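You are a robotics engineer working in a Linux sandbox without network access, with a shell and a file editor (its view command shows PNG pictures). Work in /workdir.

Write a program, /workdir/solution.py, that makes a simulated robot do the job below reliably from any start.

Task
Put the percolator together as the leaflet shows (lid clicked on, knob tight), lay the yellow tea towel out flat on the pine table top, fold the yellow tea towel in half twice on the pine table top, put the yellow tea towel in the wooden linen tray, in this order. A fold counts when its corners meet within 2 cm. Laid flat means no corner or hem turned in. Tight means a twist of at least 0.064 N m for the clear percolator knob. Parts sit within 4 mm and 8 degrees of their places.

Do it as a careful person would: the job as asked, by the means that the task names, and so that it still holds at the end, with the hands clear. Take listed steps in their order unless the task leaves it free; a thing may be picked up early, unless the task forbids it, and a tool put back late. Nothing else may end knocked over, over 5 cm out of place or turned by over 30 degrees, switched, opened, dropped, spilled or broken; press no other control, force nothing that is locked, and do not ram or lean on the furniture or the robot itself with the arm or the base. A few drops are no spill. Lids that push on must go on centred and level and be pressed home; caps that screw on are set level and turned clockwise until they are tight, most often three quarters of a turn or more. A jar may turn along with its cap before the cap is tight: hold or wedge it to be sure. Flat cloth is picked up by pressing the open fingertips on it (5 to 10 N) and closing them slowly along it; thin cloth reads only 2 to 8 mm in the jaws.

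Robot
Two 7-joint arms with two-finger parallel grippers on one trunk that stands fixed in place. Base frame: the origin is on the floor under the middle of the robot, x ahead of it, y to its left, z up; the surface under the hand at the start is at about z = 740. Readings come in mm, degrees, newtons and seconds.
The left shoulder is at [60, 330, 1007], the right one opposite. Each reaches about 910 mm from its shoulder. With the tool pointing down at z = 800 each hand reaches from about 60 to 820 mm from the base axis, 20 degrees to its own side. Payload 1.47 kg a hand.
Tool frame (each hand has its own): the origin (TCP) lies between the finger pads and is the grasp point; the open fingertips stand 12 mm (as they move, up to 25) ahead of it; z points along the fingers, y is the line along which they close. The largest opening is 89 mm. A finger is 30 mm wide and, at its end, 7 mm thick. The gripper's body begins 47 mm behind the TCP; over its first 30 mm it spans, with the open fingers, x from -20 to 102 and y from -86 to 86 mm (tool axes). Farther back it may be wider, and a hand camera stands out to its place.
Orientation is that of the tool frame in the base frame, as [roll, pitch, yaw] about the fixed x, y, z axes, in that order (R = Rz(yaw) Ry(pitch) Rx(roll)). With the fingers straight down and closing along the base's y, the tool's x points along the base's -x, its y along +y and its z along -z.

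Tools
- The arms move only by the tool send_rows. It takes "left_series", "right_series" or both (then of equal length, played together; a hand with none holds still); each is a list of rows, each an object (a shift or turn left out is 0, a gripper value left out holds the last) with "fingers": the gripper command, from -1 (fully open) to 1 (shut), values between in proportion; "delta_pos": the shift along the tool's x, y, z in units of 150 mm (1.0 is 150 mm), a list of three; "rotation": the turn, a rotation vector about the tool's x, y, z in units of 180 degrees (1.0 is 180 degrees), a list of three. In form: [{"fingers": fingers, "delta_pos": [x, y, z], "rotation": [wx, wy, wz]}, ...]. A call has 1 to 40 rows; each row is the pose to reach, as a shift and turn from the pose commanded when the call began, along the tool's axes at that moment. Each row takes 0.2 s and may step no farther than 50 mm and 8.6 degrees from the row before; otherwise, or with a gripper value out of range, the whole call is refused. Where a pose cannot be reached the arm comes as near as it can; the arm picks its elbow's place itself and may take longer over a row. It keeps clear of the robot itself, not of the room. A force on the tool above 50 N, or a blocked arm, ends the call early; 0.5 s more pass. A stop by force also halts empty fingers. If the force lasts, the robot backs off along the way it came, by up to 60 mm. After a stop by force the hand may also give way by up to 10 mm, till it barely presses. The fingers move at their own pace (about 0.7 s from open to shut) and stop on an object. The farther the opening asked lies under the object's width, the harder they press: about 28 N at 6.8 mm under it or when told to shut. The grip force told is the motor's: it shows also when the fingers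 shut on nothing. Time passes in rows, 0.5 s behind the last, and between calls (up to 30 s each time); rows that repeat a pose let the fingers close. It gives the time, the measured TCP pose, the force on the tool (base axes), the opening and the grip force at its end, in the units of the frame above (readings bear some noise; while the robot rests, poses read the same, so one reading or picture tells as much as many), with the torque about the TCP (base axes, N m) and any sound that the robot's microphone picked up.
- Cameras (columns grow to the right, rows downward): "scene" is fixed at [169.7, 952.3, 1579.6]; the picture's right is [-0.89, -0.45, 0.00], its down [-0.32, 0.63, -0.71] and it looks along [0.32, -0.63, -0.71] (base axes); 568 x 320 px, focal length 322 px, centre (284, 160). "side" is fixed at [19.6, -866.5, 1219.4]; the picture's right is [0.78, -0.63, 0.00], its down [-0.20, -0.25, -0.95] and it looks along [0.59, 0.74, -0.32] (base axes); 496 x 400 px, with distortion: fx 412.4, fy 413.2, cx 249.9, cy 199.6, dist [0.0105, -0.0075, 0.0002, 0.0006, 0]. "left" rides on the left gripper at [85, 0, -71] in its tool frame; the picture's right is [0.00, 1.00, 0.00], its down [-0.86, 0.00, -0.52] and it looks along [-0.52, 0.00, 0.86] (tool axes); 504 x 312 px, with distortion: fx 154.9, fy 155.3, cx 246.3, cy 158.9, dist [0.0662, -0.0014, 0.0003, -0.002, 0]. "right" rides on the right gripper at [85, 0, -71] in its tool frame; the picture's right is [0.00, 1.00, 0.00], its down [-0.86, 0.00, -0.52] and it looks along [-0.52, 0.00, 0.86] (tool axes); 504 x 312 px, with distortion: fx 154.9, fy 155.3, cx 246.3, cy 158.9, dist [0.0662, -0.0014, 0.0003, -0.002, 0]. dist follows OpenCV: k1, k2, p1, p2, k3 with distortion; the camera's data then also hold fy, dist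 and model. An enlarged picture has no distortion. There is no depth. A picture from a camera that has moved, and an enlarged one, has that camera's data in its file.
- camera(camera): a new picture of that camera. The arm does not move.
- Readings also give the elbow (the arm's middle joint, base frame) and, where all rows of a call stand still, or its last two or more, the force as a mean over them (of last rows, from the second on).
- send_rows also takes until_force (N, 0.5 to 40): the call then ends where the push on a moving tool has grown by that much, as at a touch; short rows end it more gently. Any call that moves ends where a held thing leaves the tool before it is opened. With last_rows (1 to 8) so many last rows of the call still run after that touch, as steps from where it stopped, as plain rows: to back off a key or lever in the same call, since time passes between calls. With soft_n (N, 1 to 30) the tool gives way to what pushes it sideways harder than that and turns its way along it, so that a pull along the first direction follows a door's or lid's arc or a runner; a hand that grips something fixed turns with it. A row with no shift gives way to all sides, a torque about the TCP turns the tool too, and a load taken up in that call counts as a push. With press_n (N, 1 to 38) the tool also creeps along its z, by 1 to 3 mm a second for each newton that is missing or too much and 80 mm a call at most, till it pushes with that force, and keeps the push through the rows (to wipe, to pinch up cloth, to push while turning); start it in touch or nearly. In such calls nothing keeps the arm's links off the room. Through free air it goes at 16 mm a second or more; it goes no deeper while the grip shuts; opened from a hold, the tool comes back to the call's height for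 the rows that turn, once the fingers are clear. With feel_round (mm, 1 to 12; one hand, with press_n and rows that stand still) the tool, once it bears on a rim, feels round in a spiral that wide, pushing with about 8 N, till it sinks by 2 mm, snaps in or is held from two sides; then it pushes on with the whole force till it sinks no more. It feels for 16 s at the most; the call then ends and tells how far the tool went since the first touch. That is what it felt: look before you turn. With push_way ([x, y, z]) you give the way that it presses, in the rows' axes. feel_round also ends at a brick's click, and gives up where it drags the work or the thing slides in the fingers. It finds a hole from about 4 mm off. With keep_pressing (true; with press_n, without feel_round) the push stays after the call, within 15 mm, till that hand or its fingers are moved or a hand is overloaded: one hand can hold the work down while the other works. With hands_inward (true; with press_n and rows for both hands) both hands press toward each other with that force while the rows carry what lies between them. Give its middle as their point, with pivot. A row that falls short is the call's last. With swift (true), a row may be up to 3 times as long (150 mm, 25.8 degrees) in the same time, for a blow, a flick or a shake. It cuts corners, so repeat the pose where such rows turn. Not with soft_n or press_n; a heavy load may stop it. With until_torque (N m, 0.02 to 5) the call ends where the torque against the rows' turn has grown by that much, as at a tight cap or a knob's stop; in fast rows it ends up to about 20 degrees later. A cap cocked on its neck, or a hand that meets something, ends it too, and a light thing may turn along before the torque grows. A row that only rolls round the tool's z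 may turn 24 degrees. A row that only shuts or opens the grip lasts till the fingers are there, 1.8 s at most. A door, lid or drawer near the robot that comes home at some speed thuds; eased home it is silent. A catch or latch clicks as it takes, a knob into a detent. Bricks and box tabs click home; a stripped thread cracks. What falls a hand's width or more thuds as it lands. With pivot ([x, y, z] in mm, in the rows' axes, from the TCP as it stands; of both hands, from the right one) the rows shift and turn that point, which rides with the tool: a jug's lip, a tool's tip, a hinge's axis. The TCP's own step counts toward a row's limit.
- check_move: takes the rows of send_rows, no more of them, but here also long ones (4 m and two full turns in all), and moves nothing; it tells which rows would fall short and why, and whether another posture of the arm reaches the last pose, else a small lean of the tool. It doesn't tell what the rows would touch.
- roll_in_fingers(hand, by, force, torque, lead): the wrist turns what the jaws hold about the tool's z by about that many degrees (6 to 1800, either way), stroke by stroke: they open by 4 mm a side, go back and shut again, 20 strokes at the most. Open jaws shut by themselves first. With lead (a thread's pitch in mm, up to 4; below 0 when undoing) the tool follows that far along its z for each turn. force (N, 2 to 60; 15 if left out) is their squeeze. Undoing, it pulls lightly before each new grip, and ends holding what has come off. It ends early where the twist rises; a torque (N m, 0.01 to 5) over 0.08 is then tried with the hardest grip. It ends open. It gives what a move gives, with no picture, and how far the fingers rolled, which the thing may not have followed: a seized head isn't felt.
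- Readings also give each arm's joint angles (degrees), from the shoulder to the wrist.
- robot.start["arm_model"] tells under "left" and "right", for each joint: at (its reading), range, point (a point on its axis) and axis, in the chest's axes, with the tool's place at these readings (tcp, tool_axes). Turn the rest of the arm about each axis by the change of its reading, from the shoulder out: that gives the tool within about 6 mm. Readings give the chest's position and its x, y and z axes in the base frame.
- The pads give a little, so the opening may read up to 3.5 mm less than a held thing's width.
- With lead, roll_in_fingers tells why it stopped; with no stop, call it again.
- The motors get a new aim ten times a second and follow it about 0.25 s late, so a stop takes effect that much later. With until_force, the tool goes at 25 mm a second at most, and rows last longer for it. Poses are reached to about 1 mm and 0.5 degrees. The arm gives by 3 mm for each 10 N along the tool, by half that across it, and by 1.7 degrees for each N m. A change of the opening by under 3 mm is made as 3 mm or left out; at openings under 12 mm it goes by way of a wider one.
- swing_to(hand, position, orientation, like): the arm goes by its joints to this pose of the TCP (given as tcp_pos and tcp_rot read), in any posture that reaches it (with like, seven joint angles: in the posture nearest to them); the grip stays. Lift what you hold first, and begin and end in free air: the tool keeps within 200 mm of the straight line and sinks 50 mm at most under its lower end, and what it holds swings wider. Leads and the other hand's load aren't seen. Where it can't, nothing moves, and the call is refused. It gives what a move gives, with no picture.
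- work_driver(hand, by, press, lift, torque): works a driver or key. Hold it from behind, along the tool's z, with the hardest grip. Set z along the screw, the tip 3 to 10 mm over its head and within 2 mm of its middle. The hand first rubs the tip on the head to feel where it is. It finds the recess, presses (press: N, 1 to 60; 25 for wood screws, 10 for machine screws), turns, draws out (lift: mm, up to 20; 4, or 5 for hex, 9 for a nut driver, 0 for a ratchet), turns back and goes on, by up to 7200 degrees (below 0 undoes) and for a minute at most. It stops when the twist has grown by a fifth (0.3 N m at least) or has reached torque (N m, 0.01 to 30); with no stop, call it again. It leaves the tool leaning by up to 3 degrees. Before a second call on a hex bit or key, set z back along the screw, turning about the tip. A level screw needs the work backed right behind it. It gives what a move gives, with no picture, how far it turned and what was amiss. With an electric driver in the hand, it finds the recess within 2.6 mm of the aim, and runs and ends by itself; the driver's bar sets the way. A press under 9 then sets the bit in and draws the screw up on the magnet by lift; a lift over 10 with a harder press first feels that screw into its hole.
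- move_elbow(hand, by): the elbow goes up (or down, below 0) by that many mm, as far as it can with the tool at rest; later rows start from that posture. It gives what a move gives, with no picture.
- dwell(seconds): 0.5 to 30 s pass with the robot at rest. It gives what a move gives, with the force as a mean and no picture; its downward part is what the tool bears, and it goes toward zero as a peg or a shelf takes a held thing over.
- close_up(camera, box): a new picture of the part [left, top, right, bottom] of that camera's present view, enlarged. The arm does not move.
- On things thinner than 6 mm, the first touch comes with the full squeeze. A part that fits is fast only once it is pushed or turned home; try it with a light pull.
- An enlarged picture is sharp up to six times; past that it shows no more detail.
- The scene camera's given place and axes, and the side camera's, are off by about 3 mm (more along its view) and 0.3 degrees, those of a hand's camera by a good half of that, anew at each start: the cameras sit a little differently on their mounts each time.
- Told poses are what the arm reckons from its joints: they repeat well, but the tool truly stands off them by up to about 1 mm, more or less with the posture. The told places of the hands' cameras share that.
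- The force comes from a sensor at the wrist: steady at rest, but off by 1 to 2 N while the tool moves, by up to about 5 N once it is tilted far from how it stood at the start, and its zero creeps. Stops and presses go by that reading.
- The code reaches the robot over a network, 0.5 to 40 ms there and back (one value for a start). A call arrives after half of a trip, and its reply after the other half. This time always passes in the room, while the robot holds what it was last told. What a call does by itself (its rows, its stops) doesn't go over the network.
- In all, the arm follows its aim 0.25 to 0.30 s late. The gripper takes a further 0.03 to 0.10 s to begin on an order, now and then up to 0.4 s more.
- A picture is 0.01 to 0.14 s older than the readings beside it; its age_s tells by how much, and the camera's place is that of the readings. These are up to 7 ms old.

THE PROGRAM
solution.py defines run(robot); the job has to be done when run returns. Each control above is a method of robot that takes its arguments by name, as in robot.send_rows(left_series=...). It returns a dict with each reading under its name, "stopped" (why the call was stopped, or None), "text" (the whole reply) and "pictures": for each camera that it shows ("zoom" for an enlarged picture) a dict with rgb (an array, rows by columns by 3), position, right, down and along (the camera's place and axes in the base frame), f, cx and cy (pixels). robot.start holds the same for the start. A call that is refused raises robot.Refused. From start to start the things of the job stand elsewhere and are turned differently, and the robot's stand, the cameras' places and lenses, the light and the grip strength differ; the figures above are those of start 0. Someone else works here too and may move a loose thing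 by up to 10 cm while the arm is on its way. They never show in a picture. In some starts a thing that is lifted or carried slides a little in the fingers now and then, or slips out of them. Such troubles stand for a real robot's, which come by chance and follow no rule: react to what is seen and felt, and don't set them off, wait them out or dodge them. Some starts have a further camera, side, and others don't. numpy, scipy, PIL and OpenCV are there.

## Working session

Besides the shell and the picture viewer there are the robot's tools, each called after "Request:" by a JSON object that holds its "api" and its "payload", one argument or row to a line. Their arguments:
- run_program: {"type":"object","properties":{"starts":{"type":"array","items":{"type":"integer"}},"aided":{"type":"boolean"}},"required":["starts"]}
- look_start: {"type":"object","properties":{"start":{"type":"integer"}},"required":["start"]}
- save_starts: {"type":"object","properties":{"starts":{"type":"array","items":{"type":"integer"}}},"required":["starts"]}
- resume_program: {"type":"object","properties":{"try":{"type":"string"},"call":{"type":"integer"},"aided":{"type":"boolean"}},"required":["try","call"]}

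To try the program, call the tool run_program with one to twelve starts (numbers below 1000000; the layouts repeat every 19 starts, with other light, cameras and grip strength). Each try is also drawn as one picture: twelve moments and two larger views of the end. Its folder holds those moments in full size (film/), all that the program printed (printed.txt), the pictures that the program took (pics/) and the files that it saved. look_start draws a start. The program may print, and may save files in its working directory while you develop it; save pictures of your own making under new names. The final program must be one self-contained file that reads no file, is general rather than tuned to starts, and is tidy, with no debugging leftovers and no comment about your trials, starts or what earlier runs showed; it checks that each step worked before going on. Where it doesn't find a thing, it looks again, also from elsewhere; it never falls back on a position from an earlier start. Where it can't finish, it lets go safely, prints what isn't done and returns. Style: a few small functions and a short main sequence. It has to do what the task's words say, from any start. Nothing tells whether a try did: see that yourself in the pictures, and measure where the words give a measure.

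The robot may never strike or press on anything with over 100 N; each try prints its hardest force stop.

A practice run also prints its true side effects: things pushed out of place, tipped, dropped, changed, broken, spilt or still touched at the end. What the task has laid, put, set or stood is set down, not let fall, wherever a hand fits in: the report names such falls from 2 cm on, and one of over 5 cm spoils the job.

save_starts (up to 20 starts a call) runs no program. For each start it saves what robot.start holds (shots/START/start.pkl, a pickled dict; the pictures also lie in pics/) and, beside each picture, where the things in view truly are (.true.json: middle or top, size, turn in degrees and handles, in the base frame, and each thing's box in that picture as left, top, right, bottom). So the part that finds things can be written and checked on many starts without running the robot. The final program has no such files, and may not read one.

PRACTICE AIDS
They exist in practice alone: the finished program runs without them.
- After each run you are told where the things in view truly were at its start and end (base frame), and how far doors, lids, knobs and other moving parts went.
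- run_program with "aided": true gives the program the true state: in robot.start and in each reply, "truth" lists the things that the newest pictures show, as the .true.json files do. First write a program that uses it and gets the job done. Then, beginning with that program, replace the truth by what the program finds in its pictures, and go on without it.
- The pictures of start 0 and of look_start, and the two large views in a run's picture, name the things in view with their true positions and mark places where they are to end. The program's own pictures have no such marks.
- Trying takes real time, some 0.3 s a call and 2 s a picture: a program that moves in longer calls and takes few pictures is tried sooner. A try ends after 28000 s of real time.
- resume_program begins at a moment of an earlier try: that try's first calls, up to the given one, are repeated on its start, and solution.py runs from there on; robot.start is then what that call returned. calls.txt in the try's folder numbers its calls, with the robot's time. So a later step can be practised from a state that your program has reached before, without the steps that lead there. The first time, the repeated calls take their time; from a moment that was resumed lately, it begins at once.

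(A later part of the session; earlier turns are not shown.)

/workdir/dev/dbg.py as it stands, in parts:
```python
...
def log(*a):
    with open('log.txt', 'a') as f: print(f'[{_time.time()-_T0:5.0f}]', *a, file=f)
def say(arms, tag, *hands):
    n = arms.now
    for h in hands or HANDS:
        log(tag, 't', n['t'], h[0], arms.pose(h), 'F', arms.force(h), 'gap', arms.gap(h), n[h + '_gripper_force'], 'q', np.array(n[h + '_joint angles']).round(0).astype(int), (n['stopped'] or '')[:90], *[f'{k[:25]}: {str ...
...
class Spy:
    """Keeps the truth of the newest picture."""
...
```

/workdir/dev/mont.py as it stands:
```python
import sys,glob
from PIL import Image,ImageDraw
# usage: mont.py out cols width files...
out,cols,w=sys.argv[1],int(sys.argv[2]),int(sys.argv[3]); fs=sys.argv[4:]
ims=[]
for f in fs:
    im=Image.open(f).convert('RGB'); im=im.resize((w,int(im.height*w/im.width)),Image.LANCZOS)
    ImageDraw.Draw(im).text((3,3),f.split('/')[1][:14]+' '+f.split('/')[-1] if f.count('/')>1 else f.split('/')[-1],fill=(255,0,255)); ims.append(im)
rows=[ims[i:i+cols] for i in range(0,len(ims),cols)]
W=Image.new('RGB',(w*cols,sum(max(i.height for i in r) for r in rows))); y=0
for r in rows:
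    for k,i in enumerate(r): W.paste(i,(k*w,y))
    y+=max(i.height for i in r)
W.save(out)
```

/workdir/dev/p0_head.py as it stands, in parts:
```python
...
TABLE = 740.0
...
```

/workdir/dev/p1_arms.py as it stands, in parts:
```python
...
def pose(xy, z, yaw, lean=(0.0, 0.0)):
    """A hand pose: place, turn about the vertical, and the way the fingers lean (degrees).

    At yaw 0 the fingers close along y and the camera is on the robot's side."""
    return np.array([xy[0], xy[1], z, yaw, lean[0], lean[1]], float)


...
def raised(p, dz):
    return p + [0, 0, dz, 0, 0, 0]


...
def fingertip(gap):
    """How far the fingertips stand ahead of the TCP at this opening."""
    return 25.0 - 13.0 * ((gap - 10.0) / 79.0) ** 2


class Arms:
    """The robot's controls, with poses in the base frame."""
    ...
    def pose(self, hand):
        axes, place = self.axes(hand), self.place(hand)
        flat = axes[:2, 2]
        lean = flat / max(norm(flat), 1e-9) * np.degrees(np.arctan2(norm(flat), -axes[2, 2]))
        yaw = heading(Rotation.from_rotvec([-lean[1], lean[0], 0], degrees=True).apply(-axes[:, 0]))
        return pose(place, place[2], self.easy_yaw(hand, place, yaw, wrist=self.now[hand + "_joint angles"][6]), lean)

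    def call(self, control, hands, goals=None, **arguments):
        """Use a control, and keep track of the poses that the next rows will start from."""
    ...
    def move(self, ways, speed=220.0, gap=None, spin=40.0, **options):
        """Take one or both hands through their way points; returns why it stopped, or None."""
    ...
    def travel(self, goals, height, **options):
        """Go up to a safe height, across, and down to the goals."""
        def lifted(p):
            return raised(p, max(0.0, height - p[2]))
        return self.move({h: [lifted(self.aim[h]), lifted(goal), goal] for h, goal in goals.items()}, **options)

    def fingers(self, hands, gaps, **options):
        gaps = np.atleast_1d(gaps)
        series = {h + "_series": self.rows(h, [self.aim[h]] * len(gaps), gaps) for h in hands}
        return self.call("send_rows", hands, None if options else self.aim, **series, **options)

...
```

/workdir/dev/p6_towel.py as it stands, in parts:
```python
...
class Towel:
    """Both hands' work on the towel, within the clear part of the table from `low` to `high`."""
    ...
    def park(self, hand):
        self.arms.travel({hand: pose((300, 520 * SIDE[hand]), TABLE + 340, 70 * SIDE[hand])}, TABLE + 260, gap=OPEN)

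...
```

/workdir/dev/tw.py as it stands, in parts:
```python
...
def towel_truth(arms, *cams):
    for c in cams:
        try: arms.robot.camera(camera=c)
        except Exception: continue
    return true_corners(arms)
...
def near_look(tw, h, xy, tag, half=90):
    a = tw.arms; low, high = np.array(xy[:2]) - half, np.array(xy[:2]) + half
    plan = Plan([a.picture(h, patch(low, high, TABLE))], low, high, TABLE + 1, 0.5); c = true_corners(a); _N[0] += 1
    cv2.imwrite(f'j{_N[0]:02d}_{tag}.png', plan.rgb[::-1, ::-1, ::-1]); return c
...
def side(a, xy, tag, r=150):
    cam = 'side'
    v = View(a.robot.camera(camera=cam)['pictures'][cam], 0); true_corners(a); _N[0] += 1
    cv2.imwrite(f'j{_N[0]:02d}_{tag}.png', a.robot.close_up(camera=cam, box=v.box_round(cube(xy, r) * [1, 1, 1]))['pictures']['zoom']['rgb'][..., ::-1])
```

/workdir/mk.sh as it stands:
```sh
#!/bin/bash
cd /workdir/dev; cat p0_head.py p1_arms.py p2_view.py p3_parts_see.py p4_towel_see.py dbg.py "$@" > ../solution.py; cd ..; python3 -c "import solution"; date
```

```bash
cd /workdir; cat dev/tw.py dev/dbg.py dev/e10.py dev/e16.py dev/e17.py
```

```text
_N = [0]
def towel_truth(arms, *cams):
    for c in cams:
        try: arms.robot.camera(camera=c)
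        except Exception: continue
    return true_corners(arms)
def true_corners(arms):
    for t in arms.robot.seen:
        if t['name'] == 'yellow tea towel':
            log('   true', np.array(t['own_corners']).astype(int).tolist(), 'open', t['lies_open'], 'top', t['top_z']); return np.array(t['own_corners'])
def draw(tw, S, tag):
    plan = S.plan; c = true_corners(tw.arms) if hasattr(tw.arms.robot, 'seen') else None
    _N[0] += 1
    np.savez_compressed(f'q{_N[0]:02d}_{tag}.npz', rgb=plan.rgb, seen=plan.seen, low=plan.low, zone=np.r_[tw.low, tw.high], true=c if c is not None else np.zeros(0))
    im = plan.rgb.copy()
    q = np.clip(((S.outline - plan.low) / plan.cell).round().astype(int), 0, np.array(im.shape[:2]) - 1); im[q[:, 0], q[:, 1]] = (0, 0, 255)
    px = lambda w: tuple(int(k) for k in ((w[:2] - plan.low) / plan.cell)[::-1])
    for t in S.tips: cv2.line(im, px(t.point), px(t.point + 30 * toward(t.inward)), (255, 0, 0), 2)
    for k in ([] if c is None else c): cv2.circle(im, px(k), 6, (0, 120, 0) if k[2] < 748 else (255, 0, 255), 2)
    hems = S.long_hems()
    for h in hems[:1]: cv2.line(im, px(h[1].point), px(h[2].point), (0, 255, 255) if h[0] > 0.7 else (90, 90, 90), 2)
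    cv2.imwrite(f'p{_N[0]:02d}_{tag}.png', im[::-1, ::-1, ::-1])
    log(f'LOOK{_N[0]}', tag, 'area', round(S.mask.sum() / LONG / SHORT, 3), 'hems', [round(h[0], 2) for h in hems[:3]])
def true_zone(a, robot, move=True):
    T = {t['name']: t for t in robot.start['truth']}
    a.swing('left', pose((380, 330), 1080, 45)); a.swing('right', pose((380, -330), 1080, -45))
    T.update(truth(robot, 'right', 'left'))
    a.move({'right': pose((430, -50), 1100, -20)}); T.update(truth(robot, 'right'))
    x0 = T['pine table top']['top'][0] - 405
    D = T['draining tray']; ang = np.radians(D['yaw'] + 90)
    left = min(D['centre'][1] - 135 * np.cos(ang) - 105 * abs(np.sin(ang)), T['percolator pot']['centre'][1] - 145)
    width = min(550, left - (T['pine table top']['top'][1] - 497 - 150 + 225))
    L = T['linen box']; c = np.array(L['top'][:2]); ang = L['yaw'] + 90
    g = c + toward(ang - 90) * 109.5
    yaw = a.easy_yaw('right', g, ang, 180, wrist=0)
    if move:
        a.travel({'right': pose(g, 785, yaw)}, 900, gap=45); a.fingers(['right'], 0)
        a.move({'right': pose([x0 + 180, left - width - 222], 786, yaw - ang)}, speed=100); a.fingers(['right'], 45); a.move({'right': raised(a.aim['right'], 120)})
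    F = T['percolator leaflet']; c = np.array(F['centre'][:2]); foot = c[0] - 96.5; ang = F['yaw'] + 90
    front = foot - 210 * abs(np.sin(np.radians(ang))); want = max(x0 + 18, 240) + 380
    if front < want and move:
        goal = min(foot + 40, max(want, foot + 3))
        def at(x, zz): return {h: pose((x, c[1] - 30 + 110 * SIDE[h]), zz, 20 * SIDE[h]) for h in HANDS}
        x = foot - 140 * abs(np.sin(np.radians(ang))) - 30
        a.travel(at(x, 772), 950, gap=0); a.move(at(goal - 13, 772), speed=50); a.move(at(goal - 30, 950))
        front = goal
    tw = Towel(a, (x0, left - width), (front, left)); log('zone', tw.low, tw.high); tw.park('left')
    return tw
def jaws(a, h, tag, r=38):
    v = a.picture(h, cube(a.place(h) - [0, 0, 25], r) * [1, 1, 1]); _N[0] += 1
    cv2.imwrite(f'j{_N[0]:02d}_{tag}.png', v.rgb[..., ::-1])
def near_look(tw, h, xy, tag, half=90):
    a = tw.arms; low, high = np.array(xy[:2]) - half, np.array(xy[:2]) + half
    plan = Plan([a.picture(h, patch(low, high, TABLE))], low, high, TABLE + 1, 0.5); c = true_corners(a); _N[0] += 1
    cv2.imwrite(f'j{_N[0]:02d}_{tag}.png', plan.rgb[::-1, ::-1, ::-1]); return c
def rect(S):
    box = cv2.boxPoints(cv2.minAreaRect(S.outline.astype(np.float32)))
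    box = box[np.argsort(box[:, 0])]
    near, far = [p[np.argsort(-p[:, 1])] for p in (box[:2], box[2:])]
    def snap(p):
        t = min(S.tips, key=lambda t: norm(t.point - p)); return t.point if norm(t.point - p) < 25 else p
    return np.array([snap(p) for p in (*near, *far)])   # near left, near right, far left, far right
def side(a, xy, tag, r=150):
    cam = 'side'
    v = View(a.robot.camera(camera=cam)['pictures'][cam], 0); true_corners(a); _N[0] += 1
    cv2.imwrite(f'j{_N[0]:02d}_{tag}.png', a.robot.close_up(camera=cam, box=v.box_round(cube(xy, r) * [1, 1, 1]))['pictures']['zoom']['rgb'][..., ::-1])
import time as _time, pickle as _pickle
np.set_printoptions(precision=1, suppress=True, linewidth=200)
_T0 = _time.time()
def log(*a):
    with open('log.txt', 'a') as f: print(f'[{_time.time()-_T0:5.0f}]', *a, file=f)
def say(arms, tag, *hands):
    n = arms.now
    for h in hands or HANDS:
        log(tag, 't', n['t'], h[0], arms.pose(h), 'F', arms.force(h), 'gap', arms.gap(h), n[h + '_gripper_force'], 'q', np.array(n[h + '_joint angles']).round(0).astype(int), (n['stopped'] or '')[:90], *[f'{k[:25]}: {str(v)[:110]}' for k, v in n.items() if ('reach' in k and k.startswith(h)) or 'sound' in k or 'hear' in k])
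_TRUTH = {}
def truth(robot, *cams):
    for c in cams:
        r = robot.camera(camera=c)
        for t in r.get('truth', []): _TRUTH[t['name']] = t
    return _TRUTH
def corners(robot, cam='scene'):
    _TRUTH.pop('yellow tea towel', None)
    for c in (cam, 'side', 'right', 'left'):
        t = truth(robot, c).get('yellow tea towel')
        if t: break
    log('towel', np.array(t['own_corners']).astype(int).tolist(), 'open', t['lies_open'], 'top', t['top_z'])
    return np.array(t['own_corners'])
def cube(c, r):
    return np.array(c, float) + np.array([[i, j, k] for i in (-1, 1) for j in (-1, 1) for k in (-1, 1)]) * r
def snap(arms, cam, c, r):
    try:
        v = View(arms.robot.camera(camera=cam)['pictures'][cam]); return arms.robot.close_up(camera=cam, box=v.box_round(cube(c, r)))
    except Exception as e: log('snap', e)
class Spy:
    """Keeps the truth of the newest picture."""
    def __init__(self, robot): self._r = robot; self.seen = []
    def __getattr__(self, k):
        f = getattr(self._r, k)
        if k != 'camera': return f
        def g(**kw):
            r = f(**kw); self.seen = r.get('truth', []); return r
        return g
def knob_truth(a):
    T = truth(a.robot, 'left'); log('    ', [(k[-4:], T[k]['centre'], T[k]['yaw'], T[k]['tilt'], T[k]['foot_top_z'][0]) for k in ('clear percolator knob', 'percolator lid', 'percolator pot') if k in T])
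def run(robot):
    a = Arms(Spy(robot)); tw = true_zone(a, robot); tw.spread(4)
def fold1(tw):
    a = tw.arms; tw.park('right')
    S = tw.look('left', 'flat'); c = rect(S)
    src = {'left': c[2], 'right': c[3]}; dst = {'left': c[0], 'right': c[1]}
    u = {h: unit(dst[h] - src[h]) for h in HANDS}
    src = {h: dst[h] - 338 * u[h] for h in HANDS}
    spots = {h: tw.hem_spot(h, src[h], heading(src[OTHER[h]] - src[h]), heading(u[h])) for h in HANDS}
    tw.pinch(spots); towel_truth(a, 'scene', 'side')
    def at(s, z): return {h: pose(spots[h][:2] + (s - 31) * u[h], TABLE + 25 + z, spots[h][3]) for h in HANDS}
    L = 338.0
    def go(*st): a.move({h: [at(*s)[h] for s in st] for h in HANDS}, speed=80)
    go((65, 36), (L / 2, L / 2 - 36), (L - 65, 38), (L - 27, 8)); towel_truth(a, 'scene', 'side'); say(a, 'placed')
    a.fingers(HANDS, 20)
    go((L + 20, 8)); go((L + 20, 50)); towel_truth(a, 'scene', 'side')
    a.fingers(HANDS, 0); go((L - 9, 50), (L - 9, 8)); a.fingers(HANDS, [0] * 10, press_n=6); say(a, 'pressed'); go((L - 9, 100))
def fold2(tw):
    a = tw.arms; tw.park('right')
    S = tw.look('left', 'f1'); c = rect(S)
    src = {'left': c[0], 'right': c[2]}; dst = {'left': c[1], 'right': c[3]}
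    u = unit(c[1] + c[3] - c[0] - c[2]); w = toward(heading(u) + 90); G = 40.0; L = 435.0
    inset = {'left': 11 * w, 'right': -11 * w}; yaw = {'left': heading(w), 'right': heading(w) - 180}; lean = {'left': 3 * w, 'right': -3 * w}
    def at(p, z): return {h: pose(p[h] + inset[h], TABLE + 25 + z, yaw[h], lean[h]) for h in HANDS}
    a.travel({'left': pose((300, 330), 1000, 0)}, 1000)
    tw.pinch({h: raised(p, -23) for h, p in at({h: src[h] + (G / 2 - 3) * u for h in HANDS}, 0).items()}, G); side(a, np.r_[src['left'], 780], 'held', 120)
    drag = max(0.0, -200 - dst['left'][1] - G / 2); log('drag', drag)
    def go(*st):
        r = a.move({h: [at(*s)[h] for s in st] for h in HANDS}, speed=80)
        if r: log('STOP', r)
    def along(p, s): return {h: p[h] + s * u for h in HANDS}
    go((along(src, 110), 120), (along(src, L / 2 - 110 - drag), 150), (along(src, L / 2 - G / 2 - drag), L / 2 - 45)); side(a, np.r_[src['left'] + 200 * u, 850], 'top', 160)
    low, high = np.array([tw.low[0], -330]), np.array([tw.low[0] + 290, -50])
    plan = Plan([a.picture('left', patch(low, high, TABLE))], low, high, TABLE + 3); S = Sight(plan, plan.xy[..., 0] > tw.low[0] + 2); draw(tw, S, 'mid')
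    ends = sorted(sorted([t.point for t in S.tips], key=lambda p: p[1])[:2], key=lambda p: p[0]); log(ends); dst = dict(zip(HANDS, ends))
    go((along(dst, -80), 50), (along(dst, -32), 15)); side(a, np.r_[dst['left'], 780], 'placed', 120); say(a, 'placed')
    a.fingers(HANDS, 22)
    go((along(dst, 20), 15)); go((along(dst, 20), 80)); side(a, np.r_[dst['left'], 780], 'ironed', 120)
    a.move({h: raised(a.aim[h], 100) + [0, 150 * SIDE[h], 0, 0, 0, 0] for h in HANDS}); tw.park('right')
    S = tw.look('left', 'fold2'); log(rect(S).round(1).tolist())
def run(robot):
    a = Arms(Spy(robot)); tw = Towel(a, (215, -353), (640, 197))
    fold1(tw); fold2(tw)
G = 86.0; IN = -5.0; TILT = 3.5
def scoop(tw, h, edge, u, yaw, gap, tilt):
    arms = tw.arms
    p = pose(edge + (gap / 2 + IN - 23 * np.sin(np.radians(tilt))) * u, TABLE + fingertip(gap) + 3, yaw, tilt * u)
    arms.travel({h: raised(p, 35)}, TABLE + 200, gap=gap)
    arms.move({h: raised(p, -4)}, speed=25, until_force=7); say(arms, 'touch', h)
    arms.fingers([h], [gap] * 4, press_n=8); say(arms, 'press', h); log(arms.now[h + '_ft_torque'])
    gaps = np.r_[np.arange(gap, 12, -5), 8, 8, 8]
    rows = arms.rows(h, [arms.aim[h] + np.r_[(gap - g) / 2 * u, 0, 0, 0, 0] for g in gaps], np.r_[gap, gaps[:-4], 0, 0, 0])
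    arms.call('send_rows', [h], **{h + '_series': rows}, press_n=8); say(arms, 'shut', h)
    arms.move({h: raised(arms.aim[h], 25)}, speed=60); say(arms, 'up', h)
def run(robot):
    a = Arms(Spy(robot)); tw = Towel(a, (215, -353), (640, 197))
    tw.park('left'); m = np.array([338.0, -235.0]); u = np.array([0, 1.0])
    spot = pose(m + (G / 2 + IN) * u, TABLE + 6, -180)
    scoop(tw, 'right', m, u, -180, G, TILT); side(a, np.r_[m, 780], 'held', 130)
    def go(*st, v=80):
        r = a.move({'right': list(st)}, speed=v); log(r) if r else 0
    y0 = spot[3]
    go(pose(m + 110 * u, TABLE + 25 + 130, y0), pose(m + 130 * u, TABLE + 25 + 250, y0)); side(a, np.r_[m + 130 * u, 900], 'top', 150); say(a, 'top', 'right')
    if true_corners(a)[:, 2].min() < 900: return
    y1 = y0 - 90; T = np.array([395.0, -469.0 + 20]); d = np.array([1.0, 0]); R = 217 - IN - G
    def at(s, z): return pose(T + s * d, TABLE + 6 + 25 + z, y1)
    go(at(-100, 250)); a.wait(1)
    go(at(-105, R + 35), at(-60, R - 5)); side(a, np.r_[T, 850], 'touch', 150)
    go(at(R - 140, 50), at(R - 112, 18)); side(a, np.r_[T, 780], 'placed', 150); say(a, 'placed', 'right')
    a.fingers(['right'], 30); towel_truth(a, 'side'); go(at(110, 17), v=60); say(a, 'ironed', 'right')
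    go(raised(a.aim['right'], 120)); side(a, np.r_[T, 780], 'end', 150)
    go(pose(T + [20, 0], TABLE + 260, 0)); near_look(tw, 'right', T, 'end', 160)
```

```bash
cd /workdir; cat dev/p5_percolator.py; cat dev/p3_parts_see.py; cat ev.py cl.sh; sed -n '/^G = /,$p' runs/031_start12/solution.py; ls runs | tail -30 | tr '\n' ' '
```

```text
# ---------------------------------------------------------------- the percolator

# In the leaflet's order: width in the jaws, height of the fingertips over the part's foot,
# the part's own height, and the height of its foot over the table once it is set in.
PARTS = {"stem": (8.0, 85.0, 128.0, 4.0),
         "basket": (13.5, 12.0, 40.0, 74.0),
         "spreader": (16.0, 3.5, 12.0, 114.0),
         "lid": (32.0, 15.0, 25.0, 119.0),
         "knob": (40.0, 8.0, 29.0, 137.0)}
OVER_POT = TABLE + 200.0


class Percolator:
    """The left hand's work on the percolator."""

    def __init__(self, arms):
        self.arms = arms
        self.places = {}

    def upright(self, xy, z, wrist=150.0):
        return pose(xy, z, self.arms.yaw_for("left", xy, wrist))

    def measure(self, name, near, reach=12.0, level=False, drops=(0.0,)):
        radius, height, _ = RINGS[name][0]
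        shown = np.concatenate([circle(near + [0, 0, height - drop], radius + reach) for drop in drops])
        foot, share = fit_rings(self.arms.picture("left", shown), RINGS[name], near, reach, level, drops)
        log('   seen', name, foot, round(share, 2), 'near', near, [(t['centre'], t['tilt']) for t in self.arms.robot.seen if name in t['name']])  #DBG
        return foot, share

    def look_down(self, xy, height):
        """Bring the camera straight over a place."""
        goal = self.upright(xy, height)
        goal[:2] += 72.0 * toward(goal[3])
        self.arms.travel({"left": goal}, max(height, OVER_POT))

    def likely_places(self, name):
        """Where it was last seen, then the best matches in pictures from several sides."""
        if name in self.places:
            yield self.places[name]
        z = TABLE + {"pot": 0.0, "lid on": PARTS["lid"][3]}.get(name, 4.0)
        for stand in ((400, 330), (340, 180), (380, 500)):
            self.arms.travel({"left": self.upright(stand, TABLE + 440)}, OVER_POT + 100)
            views = [self.arms.picture("left", patch((x, stand[1] - 250), (x + 290, stand[1] + 250), z + 40))
                     for x in (450, 200)]
            for other in PARTS.keys() - self.places.keys() - {name}:
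                self.places[other] = best_places(views, RINGS[other], TABLE + 4.0)[0]
            yield from best_places(views, RINGS[name], z)

    def find(self, name, height=TABLE + 165):
        for near in self.likely_places(name):
            self.look_down(near, height)
            foot, share = self.measure(name, near, level=name == "knob")
            if share > 0.7 and abs(foot[2] - near[2]) < 10:
                self.places[name] = foot
                return foot
        raise Failed(f"the percolator's {name} was not found")

    def calibrate(self):
        """Learn how the camera sits on the hand, from the pot's rim seen from opposite sides."""
        pot, seen = self.find("pot", OVER_POT + 60), []
        for wrist in (-30.0, 150.0):
            self.arms.travel({"left": self.upright(pot, OVER_POT + 60, wrist)}, OVER_POT + 60)
            seen.append(self.measure("pot", pot))
        (first, share), (second, other_share) = seen
        shift = np.r_[(first - second)[:2] / 2, TABLE - (first + second)[2] / 2]
        if min(share, other_share) < 0.7 or norm(shift) > 12:
            raise Failed("the pot's rim was not seen clearly")
        self.arms.camera_shift["left"] += self.arms.axes("left").T @ shift
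        self.places["pot"] = second + shift
        log('shift', self.arms.camera_shift['left'])  #DBG

    def pick(self, name):
        """Grip a part; returns how far its foot hangs under the TCP."""
        arms, (width, tips, tall, _) = self.arms, PARTS[name]
        foot = self.find(name)
        hang = tips + fingertip(width)
        grip = self.upright(foot, foot[2] + hang)
        arms.travel({"left": raised(grip, tall - tips + 14)}, TABLE + 165, gap=width + 14)
        seen, share = self.measure(name, foot)
        if share < 0.5 or norm(seen - foot) > 7:
            raise Failed(f"the {name} is no longer where it was")
        arms.move({"left": grip}, speed=25, until_force=6)
        if arms.place("left")[2] < grip[2] + 4:
            arms.fingers(["left"], 0)
        say(arms, name + ' held', 'left')  #DBG
        self.check_hold(name)
        return arms.place("left")[2] - foot[2]

    def holds(self, name):
        return abs(self.arms.gap("left") - PARTS[name][0]) < 4

    def check_hold(self, name):
        if not self.holds(name):
            raise Failed(f"the percolator's {name} is not in the hand")

    def target(self, name, height):
        """The axis that the part has to go down on."""
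        if name == "knob":
            self.places.setdefault("lid on", self.places["pot"] + [0, 0, PARTS["lid"][3]])
            return self.find("lid on", height)
        pot = self.find("pot", height)
        if name in ("basket", "spreader"):
            return self.stem_tip(pot)
        return pot

    def stem_tip(self, pot):
        tip, share = self.measure("tip", np.r_[pot[:2], TABLE + PARTS["stem"][3]], reach=6.0, level=True)
        return tip if share > 0.6 else pot

    def lower(self, name, hang):
        """Carry the part over the pot and lower it to its seat; returns whether it got there."""
        arms, seat = self.arms, TABLE + PARTS[name][3]
        height = max(seat + 30, TABLE + 155) + hang
        axis = self.target(name, max(height, OVER_POT))
        self.check_hold(name)
        arms.travel({"left": self.upright(axis, height)}, height, speed=120)
        offset = np.array([0.0, 0.0, -hang])
        if name != "knob":
            foot, share = self.measure(name, arms.place("left") + offset, reach=7.0, drops=np.arange(-2.0, 32.0, 2.0))
            offset = foot - arms.place("left") if share > 0.5 else offset
        self.check_hold(name)
        home = self.upright(axis - offset, seat - offset[2])
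        arms.move({"left": raised(home, height - home[2])})
        touched = arms.move({"left": raised(home, -4)}, speed=25, until_force=5)
        say(arms, f'down {offset} high {arms.place("left")[2] - home[2]:.1f}', 'left')  #DBG
        if touched and arms.place("left")[2] > home[2] + 3.5 and name == "knob":
            arms.fingers(["left"], [0], press_n=8, feel_round=3)
        self.check_hold(name)
        return touched and arms.place("left")[2] < home[2] + (24 if name == "knob" else 3.5)

    def click_lid(self):
        for force in (14, 22, 30, 38):
            self.arms.fingers(["left"], [0] * 7, press_n=force)
            say(self.arms, f'pressed {force}', 'left')  #DBG
            if "snap" in str(self.arms.now.get("heard")):
                return

    def regrip_knob(self, stand):
        """Grip the knob afresh, a little toward the pot's first stand so that the pot does not wander."""
        arms, (width, tips, _, seat) = self.arms, PARTS["knob"]
        height = TABLE + seat + tips + 3 + fingertip(width)
        arms.fingers(["left"], width + 20)
        arms.move({"left": self.upright(self.places["lid on"], height)})
        axis, share = self.measure("lid's rim", self.places["lid on"], reach=8.0, level=True)
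        axis = self.places["lid on"] = axis if share > 0.5 else self.places["lid on"]
        arms.move({"left": self.upright(axis + np.clip(0.4 * (stand - axis), -2.5, 2.5), height)})
        arms.fingers(["left"], 0)
        self.check_hold("knob")

    def twist(self, angle, spin, press, **options):
        """Turn clockwise, pressing down so that the pot stays; returns the turn that was made."""
        arms = self.arms
        arms.fingers(["left"], [0, 0], press_n=press)
        yaw = arms.aim["left"][3]
        arms.move({"left": turned(arms.aim["left"], -angle)}, spin=spin, press_n=press, **options)
        say(arms, f'turn {arms.now["left_ft_torque"]}', 'left'); knob_truth(arms)  #DBG
        return yaw - arms.aim["left"][3]

    def is_tight(self):
        """Draw the knob on in small turns, and read the twist at rest."""
        for _ in range(4):
            self.twist(3.0, spin=8, press=22)
            if self.arms.now["left_ft_torque"][2] > 0.22:
                return True
        return False

    def screw_knob(self):
        total, stand = 0.0, self.places["lid on"]
        for _ in range(20):
            self.regrip_knob(stand)
            total += self.twist(75.0, spin=25, press=14, until_torque=0.14)
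            if (self.arms.now["stopped"] or self.arms.now["left_ft_torque"][2] > 0.12) and self.is_tight():
                if total > 250:
                    return
                total += self.twist(-30.0, spin=25, press=14)
        raise Failed("the percolator's knob did not get tight")

    def let_go(self, name):
        self.arms.fingers(["left"], PARTS[name][0] + 14)
        self.arms.move({"left": raised(self.arms.aim["left"], 45)}, speed=120)

    def put_back(self, name, hang):
        """Stand the part where it was taken from, if the hand still has it."""
        if self.holds(name):
            stand = self.upright(self.places[name], self.places[name][2] + hang)
            self.arms.travel({"left": raised(stand, 40)}, OVER_POT + 60)
            self.arms.move({"left": raised(stand, -4)}, speed=25, until_force=4)
        self.let_go(name)

    def is_home(self, name):
        pot, seat = self.places["pot"], TABLE + PARTS[name][3]
        self.look_down(pot, OVER_POT + 10)
        foot, share = self.measure("tip" if name == "stem" else name, np.r_[pot[:2], seat], level=name == "stem")
        return share > 0.6 and norm((foot - pot)[:2]) < 10 and abs(foot[2] - seat) < 4

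    def fit(self, name):
        hang = self.pick(name)
        try:
            if not any(self.lower(name, hang) for _ in range(4)):
                raise Failed(f"the percolator's {name} does not go in")
        except Failed:
            self.put_back(name, hang)
            raise
        if name == "lid":
            self.click_lid()
        if name != "knob":
            self.let_go(name)
            if not self.is_home(name):
                raise Failed(f"the percolator's {name} does not sit in its place")


def persist(step, *arguments, tries=4):
    """Do a step, and begin it anew where it fails."""
    for left in reversed(range(tries)):
        try:
            return step(*arguments)
        except Failed as trouble:
            log('TROUBLE', trouble)  #DBG
            if not left:
                raise


def assemble_percolator(arms):
    percolator = Percolator(arms)
    arms.swing("left", percolator.upright((400, 330), TABLE + 440))
    persist(percolator.calibrate)
    for name in PARTS:
        persist(percolator.fit, name)
    percolator.screw_knob()
    percolator.let_go("knob")


# ---------------------------------------------------------------- seeing round parts

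# A part's round edges: radius, height over its foot, and 1 where the pale side is the inner one.
RINGS = {"pot": [(40.9, 125, -1)],
         "stem": [(25.2, 1, 1)],
         "tip": [(2.85, 128, 1)],
         "basket": [(36.2, 40, 1), (33.5, 40, -1), (4.2, 40, -1)],
         "spreader": [(37.2, 2, 1), (4.2, 12, -1)],
         "lid": [(45.1, 8, 1), (11.75, 25, -1)],
         "knob": [(17.35, 19.4, 1)]}
RINGS.update({"lid on": RINGS["lid"], "lid's rim": RINGS["lid"][:1]})


def paleness(rgb):
    """Steel and glass are pale in all three colours; wood and the teal tray lack one."""
    return np.log(rgb.min(-1).astype(np.float32) + 25.0)


def ring_scores(views, rings, low, high, z, cell):
    """How well each place suits the foot of a part with these rings, from -1 to 1."""
    margin = int(50 / cell)
    total = 0.0
    for radius, height, sign in rings:
        plan = Plan(views, np.subtract(low, margin * cell), np.add(high, margin * cell), z + height, cell)
        slope = np.array(np.gradient(cv2.GaussianBlur(paleness(plan.rgb), (0, 0), 0.7)))
        slope *= morph(plan.seen, cv2.MORPH_ERODE, 3) / (np.hypot(*slope) + 0.03)
        out = np.mgrid[-margin:margin + 1, -margin:margin + 1] * cell
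        far = np.hypot(*out) + 1e-6
        band = np.exp(-0.5 * ((far - radius) / (0.6 * cell)) ** 2)
        total = total - sign * sum(cv2.filter2D(s, -1, o / far * band / band.sum()) for s, o in zip(slope, out))
    inner = np.s_[margin:-margin, margin:-margin]
    return plan.xy[inner], total[inner] / len(rings)


def best_places(views, rings, z, count=2):
    """The places on the table's left half that suit these rings best."""
    xy, scores = ring_scores(views, rings, (190, 20), (760, 640), z, 1.5)
    peaks = scores == ndimage.maximum_filter(scores, 25)
    return [np.r_[place, z] for place in xy[peaks][np.argsort(-scores[peaks])[:count]]]


def ring_edges(view, ring, foot, reach):
    """The rays through the sharpest change of tone along each spoke of a ring."""
    radius, height, sign = ring
    spokes = toward(np.arange(0, 360, 5 if radius > 6 else 15)).T
    radii = radius + np.linspace(-reach, reach, 41)
    points = foot + np.dstack([radii[:, None, None] * spokes, np.full((len(radii), len(spokes)), height)])
    tones = cv2.remap(view.rgb.min(-1).astype(np.float32), view.project(points).astype(np.float32), None,
                      cv2.INTER_LINEAR, borderMode=cv2.BORDER_REPLICATE)
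    change = -sign * ndimage.gaussian_filter1d(tones, 2.5, axis=0, order=1, mode="nearest")
    return points[change.argmax(0), np.arange(len(spokes))] - view.eye


def fit_rings(view, rings, near, reach=12.0, level=False, drops=(0.0,)):
    """The foot of a part near this place, and the share of its edges that bear it out.

    Unless its `level` is known, the size of the rings tells how far away it is."""
    maps = [ring_scores([view], rings, near[:2] - reach, near[:2] + reach, near[2] - drop, 0.8) for drop in drops]
    best = np.argmax([scores.max() for _, scores in maps])
    xy, scores = maps[best]
    foot = np.r_[xy.reshape(-1, 2)[scores.argmax()], near[2] - drops[best]]
    for width in (2.0, 1.2, 1.2):
        edges = [ring_edges(view, ring, foot, width) for ring in rings]

        def misses(guess):
            z = near[2] if level else guess[2]
            return np.concatenate([
                np.linalg.norm(view.eye[:2] + rays[:, :2] * (z + height - view.eye[2]) / rays[:, 2:] - guess[:2], axis=1)
                - radius for rays, (radius, height, _) in zip(edges, rings)])

        fit = least_squares(misses, foot, loss="cauchy", f_scale=0.25)
        foot = np.r_[fit.x[:2], near[2] if level else fit.x[2]]
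    return foot, float(np.mean(np.abs(fit.fun) < 0.45))


#!/usr/bin/env python3
# ev.py RUN [thumb width] [starts] : one line of events per start + montage m0.png of the plans
import sys,glob,re,cv2,numpy as np
w=int(sys.argv[2]) if len(sys.argv)>2 else 270; rows=[]; per=1900//w
for d in sorted(glob.glob(f'runs/{sys.argv[1]}_start*')):
    s=d.split('start')[1]
    if len(sys.argv)>3 and s not in sys.argv[3].split(','): continue
    o=[]
    for l in open(d+'/log.txt'):
        l=l[8:].strip()
        if l.startswith('shut'): o.append(l.split()[3]+re.search(r'gap (\S+)',l).group(1))
        elif l.startswith('LOOK'): o.append('|'+l[4:].replace(' area ',' ').replace(' hems ',' ').replace(', ',' ').replace(' []',''))
        elif l.startswith('WIDTH'): o.append('W'+'/'.join(l.split()[1:4]))
        elif l[:4].isupper() and l[:4].isalpha(): o.append(re.sub(' +',' ',l)[:90].replace('the towel ',''))
    print('==',s,' '.join(o))
    ims=[]
    for f in sorted(glob.glob(d+'/p[0-9]*.png')):
        i=cv2.resize(cv2.imread(f),(w,int(w*0.68)),interpolation=cv2.INTER_AREA); cv2.putText(i,s+':'+f.split('/')[-1][1:-4],(2,12),0,0.42,(0,0,0),1); ims.append(i)
    for k in range(0,len(ims),per): rows.append(np.hstack((ims[k:k+per]+[np.zeros_like(ims[0])]*per)[:per]))
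if rows: cv2.imwrite('m0.png',np.vstack(rows))
#!/bin/bash
# cl.sh run start : very compact cloth log
cut -c9- runs/$1_start$2/log.txt | sed 's/ q \[[^]]*\]//; s/  */ /g; s/\[ /[/g; s/stopped in row [0-9]* (\(left\|right\) hand).*/STOP/; s/\.[0-9]\? / /g; s/\], \[/|/g; s/, / /g' | cut -c1-${3:-130}
G = 86.0; IN = -5.0; TILT = 3.5
def scoop(tw, h, edge, u, yaw, gap, tilt):
    arms = tw.arms
    p = pose(edge + (gap / 2 + IN - 23 * np.sin(np.radians(tilt))) * u, TABLE + fingertip(gap) + 3, yaw, tilt * u)
    arms.travel({h: raised(p, 35)}, TABLE + 200, gap=gap)
    arms.move({h: raised(p, -4)}, speed=25, until_force=7); say(arms, 'touch', h)
    arms.fingers([h], [gap] * 4, press_n=8); say(arms, 'press', h); log(arms.now[h + '_ft_torque'])
    gaps = np.r_[np.arange(gap, 12, -5), 8, 8, 8]
    rows = arms.rows(h, [arms.aim[h] + np.r_[(gap - g) / 2 * u, 0, 0, 0, 0] for g in gaps], np.r_[gap, gaps[:-4], 0, 0, 0])
    arms.call('send_rows', [h], **{h + '_series': rows}, press_n=8); say(arms, 'shut', h)
    arms.move({h: raised(arms.aim[h], 25)}, speed=60); say(arms, 'up', h)
def run(robot):
    a = Arms(Spy(robot)); tw = Towel(a, (215, -353), (640, 197))
    tw.park('left'); m = np.array([320.0, -235.0]); u = np.array([0, 1.0])
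    spot = pose(m + (G / 2 + IN) * u, TABLE + 6, -180)
    scoop(tw, 'right', m, u, -180, G, TILT); side(a, np.r_[m, 780], 'held', 130)
    def go(*st, v=80):
        r = a.move({'right': list(st)}, speed=v); log(r) if r else 0
    y0 = spot[3]
    go(pose(m + 110 * u, TABLE + 25 + 130, y0), pose(m + 130 * u, TABLE + 25 + 250, y0)); side(a, np.r_[m + 130 * u, 900], 'top', 150); say(a, 'top', 'right')
    if true_corners(a)[:, 2].min() < 900: return
    y1 = y0 + 90; T = np.array([395.0, -469.0 - 35]); d = np.array([1.0, 0]); R = 217 - IN - G
    def at(s, z): return pose(T + s * d, TABLE + 6 + 25 + z, y1)
    go(at(-100, 250)); towel_truth(a, 'side'); a.wait(3); towel_truth(a, 'side')
    go(at(-100, R + 35)); towel_truth(a, 'side'); go(at(-60, R - 5)); side(a, np.r_[T, 850], 'touch', 150)
    go(at(R - 135, 50), at(R - 110, 30), at(R - 110, 14)); side(a, np.r_[T, 780], 'placed', 150); say(a, 'placed', 'right')
    a.fingers(['right'], [0, 0, 0], press_n=4)
    for g in np.r_[15:G:10]: a.move({'right': a.aim['right'] + np.r_[5 * d, 0, 0, 0, 0]}, gap=g, press_n=4)
    go(raised(a.aim['right'], 120)); side(a, np.r_[T, 780], 'end', 150)
    go(pose(T + [20, 0], TABLE + 260, 0)); near_look(tw, 'right', T, 'end', 160)
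015_start13 016_start1 016_start14 016_start15 016_start16 016_start17 016_start18 016_start3 016_start9 017_start13 018_start0 018_start12 018_start7 019_start0 020_start0 020_start12 020_start4 020_start7 021_start12 022_start12 023_start12 024_start12 025_start12 026_start12 027_start12 028_start12 029_start12 030_start12 031_start12 032_start12 
```

```bash
cd /workdir; ls runs/031_start12 runs/031_start12/pics | head -60; cat runs/031_start12/log.txt | cut -c1-220; cat runs/031_start12/printed.txt | tail -5
```

```text
runs/031_start12:
calls.txt
film
film.png
j01_held.png
j02_top.png
j03_touch.png
j04_placed.png
j05_end.png
j06_end.png
log.txt
pics
printed.txt
solution.py

runs/031_start12/pics:
169_zoom.json
169_zoom.png
178_side.json
178_side.png
179_zoom.json
179_zoom.png
181_side.json
181_side.png
182_zoom.json
182_zoom.png
184_side.json
184_side.png
186_side.json
186_side.png
189_side.json
189_side.png
191_side.json
191_side.png
192_zoom.json
192_zoom.png
194_side.json
194_side.png
195_zoom.json
195_zoom.png
206_side.json
206_side.png
207_zoom.json
207_zoom.png
210_right.json
210_right.png
211_zoom.json
211_zoom.png
[    8] touch t 287.9 r [ 319.6 -198.6  756.1 -180.    -0.1    3.4] F [ 0.3 -0.5  1.3] gap 86.0 0.2 q [-110    6  132  166   -5   17   28] stopped in row 9 (right hand): the force on the tool changed by as much as was as
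[   12] press t 289.2 r [ 319.7 -198.5  755.  -180.3   -0.1    3.1] F [-2.5 -1.9  7.5] gap 87.6 3.8 q [-109    6  132  166   -5   16   28] 
[   12] [-0.3, 0.0, -0.12]
[   25] shut t 293.4 r [ 321.2 -160.3  768.3 -179.9   -0.1    3.4] F [ 0.6 -2.   7.1] gap 7.6 14.5 q [-105    6  134  163   -4   20   33] 
[   29] up t 294.7 r [ 319.1 -160.   791.3 -179.8   -0.2    3.3] F [-0.1 -0.5  0.4] gap 6.9 12.8 q [-109   13  137  162  -13   26   40] 
[   29]    true [[277, -158, 792], [293, -166, 751], [289, -161, 774], [294, -162, 773]] open 0.22 top 812.0
[   42]    true [[279, -104, 1015], [294, -114, 975], [291, -108, 998], [295, -109, 997]] open 0.09 top 1036.0
[   42] top t 298.6 r [ 320.4 -106.3 1015.1 -180.3   -0.1    0. ] F [-0.3 -0.1 -0.2] gap 6.9 13.0 q [-108   30  154  134  -13   74   53] 
[   42]    true [[279, -104, 1015], [294, -114, 975], [291, -108, 998], [295, -109, 997]] open 0.09 top 1036.0
[   61]    true [[297, -543, 1021], [302, -532, 979], [298, -535, 1003], [298, -529, 1002]] open 0.08 top 1041.0
[   71]    true [[297, -543, 1021], [302, -532, 979], [298, -535, 1003], [298, -529, 1002]] open 0.08 top 1041.0
[   77]    true [[296, -542, 943], [301, -532, 902], [297, -534, 925], [297, -528, 924]] open 0.08 top 963.0
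[   82]    true [[337, -543, 903], [342, -532, 861], [338, -535, 885], [338, -528, 883]] open 0.12 top 923.0
[   93]    true [[423, -542, 786], [430, -536, 747], [423, -534, 768], [423, -528, 766]] open 0.2 top 806.0
[   93] placed t 314.3 r [ 420.3 -503.8  784.3  -90.2    0.     0.1] F [ 0.2 -0.3  0.4] gap 6.4 11.8 q [-109   97   96  136  -91   99  -63] 
[  119]    true [[470, -539, 750], [467, -541, 747], [457, -533, 749], [463, -528, 748]] open 0.23 top 783.0
[  122]    true [[470, -539, 750], [467, -541, 747], [457, -533, 749], [463, -528, 748]] open 0.23 top 783.0
```

```bash
cd /workdir; cat > dev/e18.py <<'EOF'
IN = -5.0; TILT = 3.5
def scoop(tw, h, edge, u, yaw, gap, tilt):
    arms = tw.arms
    p = pose(edge + (gap / 2 + IN - 23 * np.sin(np.radians(tilt))) * u, TABLE + fingertip(gap) + 3, yaw, tilt * u)
    arms.travel({h: raised(p, 35)}, TABLE + 200, gap=gap)
    arms.move({h: raised(p, -4)}, speed=25, until_force=7)
    arms.fingers([h], [gap] * 4, press_n=8)
    gaps = np.r_[np.arange(gap, 12, -5), 8, 8, 8]
    rows = arms.rows(h, [arms.aim[h] + np.r_[(gap - g) / 2 * u, 0, 0, 0, 0] for g in gaps], np.r_[gap, gaps[:-4], 0, 0, 0])
    arms.call('send_rows', [h], **{h + '_series': rows}, press_n=8); say(arms, 'shut', h)
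    arms.move({h: raised(arms.aim[h], 25)}, speed=60)
def run(robot):
    a = Arms(Spy(robot)); tw = Towel(a, (215, -353), (640, 197))
    tw.park('left'); m = np.array([335.0, -235.0]); u = np.array([0, 1.0])
    scoop(tw, 'right', m, u, -180, G, TILT * 86 / G); side(a, np.r_[m, 780], 'held', 100)
    def go(*st, v=80, **k):
        r = a.move({'right': list(st)}, speed=v, **k); log(r) if r else 0
    y0 = -180
    go(pose(m + 110 * u, TABLE + 25 + 130, y0), pose(m + 130 * u, TABLE + 25 + 230, y0), v=120); say(a, 'top', 'right')
    y1 = y0 + 90; T = np.array([395.0, -469.0 - 20]); d = np.array([1.0, 0]); R = 217 - IN - G
    def at(s, z): return pose(T + s * d, TABLE + 6 + 25 + z, y1)
    go(at(-100, 230), v=150)
    if towel_truth(a, 'side')[:, 2].min() < 900: return
    go(at(-100, R + 35), at(-60, R - 5), at(R - 135, 50), at(R - 110, 30))
    if MODE == 'press':
        go(at(R - 110, 14)); a.fingers(['right'], [0, 0, 0], press_n=4)
        gaps = np.r_[15:G + 20:10]
        rows = a.rows('right', [a.aim['right'] + np.r_[(g - 7) / 2 * d, 0, 0, 0, 0] for g in gaps], gaps)
        a.call('send_rows', ['right'], right_series=rows, press_n=4)
    elif MODE == 'iron':
        go(at(R - 105, 24)); a.fingers(['right'], 40); side(a, np.r_[T, 780], 'open', 130); go(at(R - 75, 17), at(R - 110 + G + 5, 15), v=60)
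    go(raised(a.aim['right'], 120)); side(a, np.r_[T, 780], 'end', 130)
    go(pose(T + [20, 0], TABLE + 260, -40), v=200); near_look(tw, 'right', T, 'end', 160)
EOF
echo "G = 66.0; MODE = 'press'" > dev/v.py; ./mk.sh p6_towel.py tw.py v.py e18.py
```

```text
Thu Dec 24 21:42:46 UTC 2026
```

Request:
{"api": "resume_program", "payload": {
  "try": "025_start12",
  "call": 136,
  "aided": true
}}

```text
start 12: the program ran to its end; ended at 301 s after 12 calls; force stops 0; side effects: linen box was pushed out of place; check towel is still touched; picture: runs/033_start12/film.png
truly, at the start (base frame, mm): percolator pot middle [561.0, 339.0, 802.0], turned -48.0 degrees; pump stem middle [406.0, 251.0, 808.0], turned -87.0 degrees; grounds basket middle [399.0, 343.0, 764.0], turned -87.0 degrees; spreader plate middle [296.0, 260.0, 750.0], turned -87.0 degrees; percolator lid middle [293.0, 385.0, 756.0], turned -87.0 degrees; clear percolator knob middle [397.0, 432.0, 758.0], turned -87.0 degrees; yellow tea towel middle [452.0, -18.0, 765.0], its own corners [[366.0, -88.0, 741.0], [435.0, 27.0, 743.0], [410.0, 65.0, 742.0], [537.0, -123.0, 741.0]], 21% lying open; pine table top top [620.0, -2.0, 740.0], turned 90.0 degrees; linen box top [452.0, -253.0, 746.0], turned -83.0 degrees; wooden linen tray middle [452.0, -253.0, 762.0], turned -83.0 degrees; draining tray middle [344.0, 338.0, 746.0], turned -87.0 degrees; percolator leaflet middle [720.0, -2.0, 873.0], turned -90.0 degrees
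truly, at the end (base frame, mm): percolator pot middle [561.0, 339.0, 802.0], turned -48.0 degrees; pump stem middle [406.0, 251.0, 808.0], turned -87.0 degrees; grounds basket middle [399.0, 343.0, 764.0], turned -87.0 degrees; spreader plate middle [296.0, 260.0, 750.0], turned -87.0 degrees; percolator lid middle [293.0, 385.0, 756.0], turned -87.0 degrees; clear percolator knob middle [397.0, 432.0, 758.0], turned -87.0 degrees; yellow tea towel middle [312.0, -401.0, 847.0], its own corners [[277.0, -542.0, 1017.0], [233.0, -323.0, 742.0], [252.0, -325.0, 741.0], [309.0, -512.0, 971.0]], 25% lying open; pine table top top [620.0, -2.0, 740.0], turned 90.0 degrees; linen box top [395.0, -469.0, 746.0], turned -90.0 degrees; wooden linen tray middle [395.0, -469.0, 762.0], turned -90.0 degrees; ginger tin middle [385.0, -735.0, 778.0], turned -95.0 degrees; nutmeg tin middle [465.0, -735.0, 778.0], turned -84.0 degrees; draining tray middle [344.0, 338.0, 746.0], turned -87.0 degrees; paprika tin middle [390.0, -830.0, 778.0], turned -86.0 degrees; moving label middle [605.0, -715.0, 815.0], turned -90.0 degrees; oregano tin middle [470.0, -830.0, 778.0], turned -93.0 degrees
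```

```bash
cd /workdir; echo "G = 86.0; MODE = 'iron'" > dev/v.py; ./mk.sh p6_towel.py tw.py v.py e18.py
```

```text
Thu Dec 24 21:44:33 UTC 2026
```

Request:
{"api": "resume_program", "payload": {
  "try": "025_start12",
  "call": 136,
  "aided": true
}}

```text
start 12: the program ran to its end; ended at 314 s after 24 calls; force stops 0; side effects: linen box was pushed out of place; picture: runs/034_start12/film.png
truly, at the start (base frame, mm): percolator pot middle [561.0, 339.0, 802.0], turned -48.0 degrees; pump stem middle [406.0, 251.0, 808.0], turned -87.0 degrees; grounds basket middle [399.0, 343.0, 764.0], turned -87.0 degrees; spreader plate middle [296.0, 260.0, 750.0], turned -87.0 degrees; percolator lid middle [293.0, 385.0, 756.0], turned -87.0 degrees; clear percolator knob middle [397.0, 432.0, 758.0], turned -87.0 degrees; yellow tea towel middle [452.0, -18.0, 765.0], its own corners [[366.0, -88.0, 741.0], [435.0, 27.0, 743.0], [410.0, 65.0, 742.0], [537.0, -123.0, 741.0]], 21% lying open; pine table top top [620.0, -2.0, 740.0], turned 90.0 degrees; linen box top [452.0, -253.0, 746.0], turned -83.0 degrees; wooden linen tray middle [452.0, -253.0, 762.0], turned -83.0 degrees; draining tray middle [344.0, 338.0, 746.0], turned -87.0 degrees; percolator leaflet middle [720.0, -2.0, 873.0], turned -90.0 degrees
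truly, at the end (base frame, mm): percolator pot middle [561.0, 339.0, 802.0], turned -48.0 degrees; pump stem middle [406.0, 251.0, 808.0], turned -87.0 degrees; grounds basket middle [399.0, 343.0, 764.0], turned -87.0 degrees; spreader plate middle [296.0, 260.0, 750.0], turned -87.0 degrees; percolator lid middle [293.0, 385.0, 756.0], turned -87.0 degrees; clear percolator knob middle [397.0, 432.0, 758.0], turned -87.0 degrees; yellow tea towel middle [430.0, -467.0, 755.0], its own corners [[543.0, -538.0, 747.0], [454.0, -531.0, 748.0], [497.0, -529.0, 747.0], [488.0, -524.0, 747.0]], 25% lying open; pine table top top [620.0, -2.0, 740.0], turned 90.0 degrees; linen box top [410.0, -469.0, 746.0], turned -89.0 degrees; wooden linen tray middle [410.0, -469.0, 762.0], turned -89.0 degrees; ginger tin middle [385.0, -735.0, 778.0], turned -95.0 degrees; nutmeg tin middle [465.0, -735.0, 778.0], turned -84.0 degrees; moving label middle [605.0, -715.0, 815.0], turned -90.0 degrees; label feeder middle [631.0, -715.0, 777.0], turned -90.0 degrees; draining tray middle [344.0, 338.0, 746.0], turned -87.0 degrees; paprika tin middle [390.0, -830.0, 778.0], turned -86.0 degrees
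```

```bash
cd /workdir; ./cl.sh 033 12; ./cl.sh 034 12; python3 dev/mont.py m0.png 4 420 runs/033_start12/j0*.png runs/034_start12/j0*.png
```

```text
shut t 293 r [335 -180 767 -180 -0 4.6] F [-0 -2 8.1] gap 15 20 
 true [[286 -182 820|280 -202 773|290 -190 778|299 -195 765]] open 0.25 top 820.0
top t 297 r [335 -105 995 -179 0 -0.1] F [0 -0 0.1] gap 13 17 
 true [[277 -542 1017|233 -323 742|252 -325 741|309 -512 971]] open 0.25 top 1022.0
shut t 293 r [336 -159 768 -180 0 3.5] F [0 -2 7.9] gap 8 14 
 true [[300 -190 791|283 -158 768|294 -168 779|300 -172 767]] open 0.22 top 815.0
top t 297 r [334 -104 995 -179 -0 -0 ] F [-0 -0 -0.2] gap 7 13 
 true [[329 -519 1007|302 -539 976|309 -528 988|313 -518 979]] open 0.06 top 1027.0
 true [[472 -528 798|425 -532 752|451 -531 782|462 -521 772]] open 0 top 808.0
 true [[543 -538 747|454 -531 748|497 -529 747|488 -524 747]] open 0.25 top 788.0
 true [[543 -538 747|454 -531 748|497 -529 747|488 -524 747]] open 0.25 top 788.0
```

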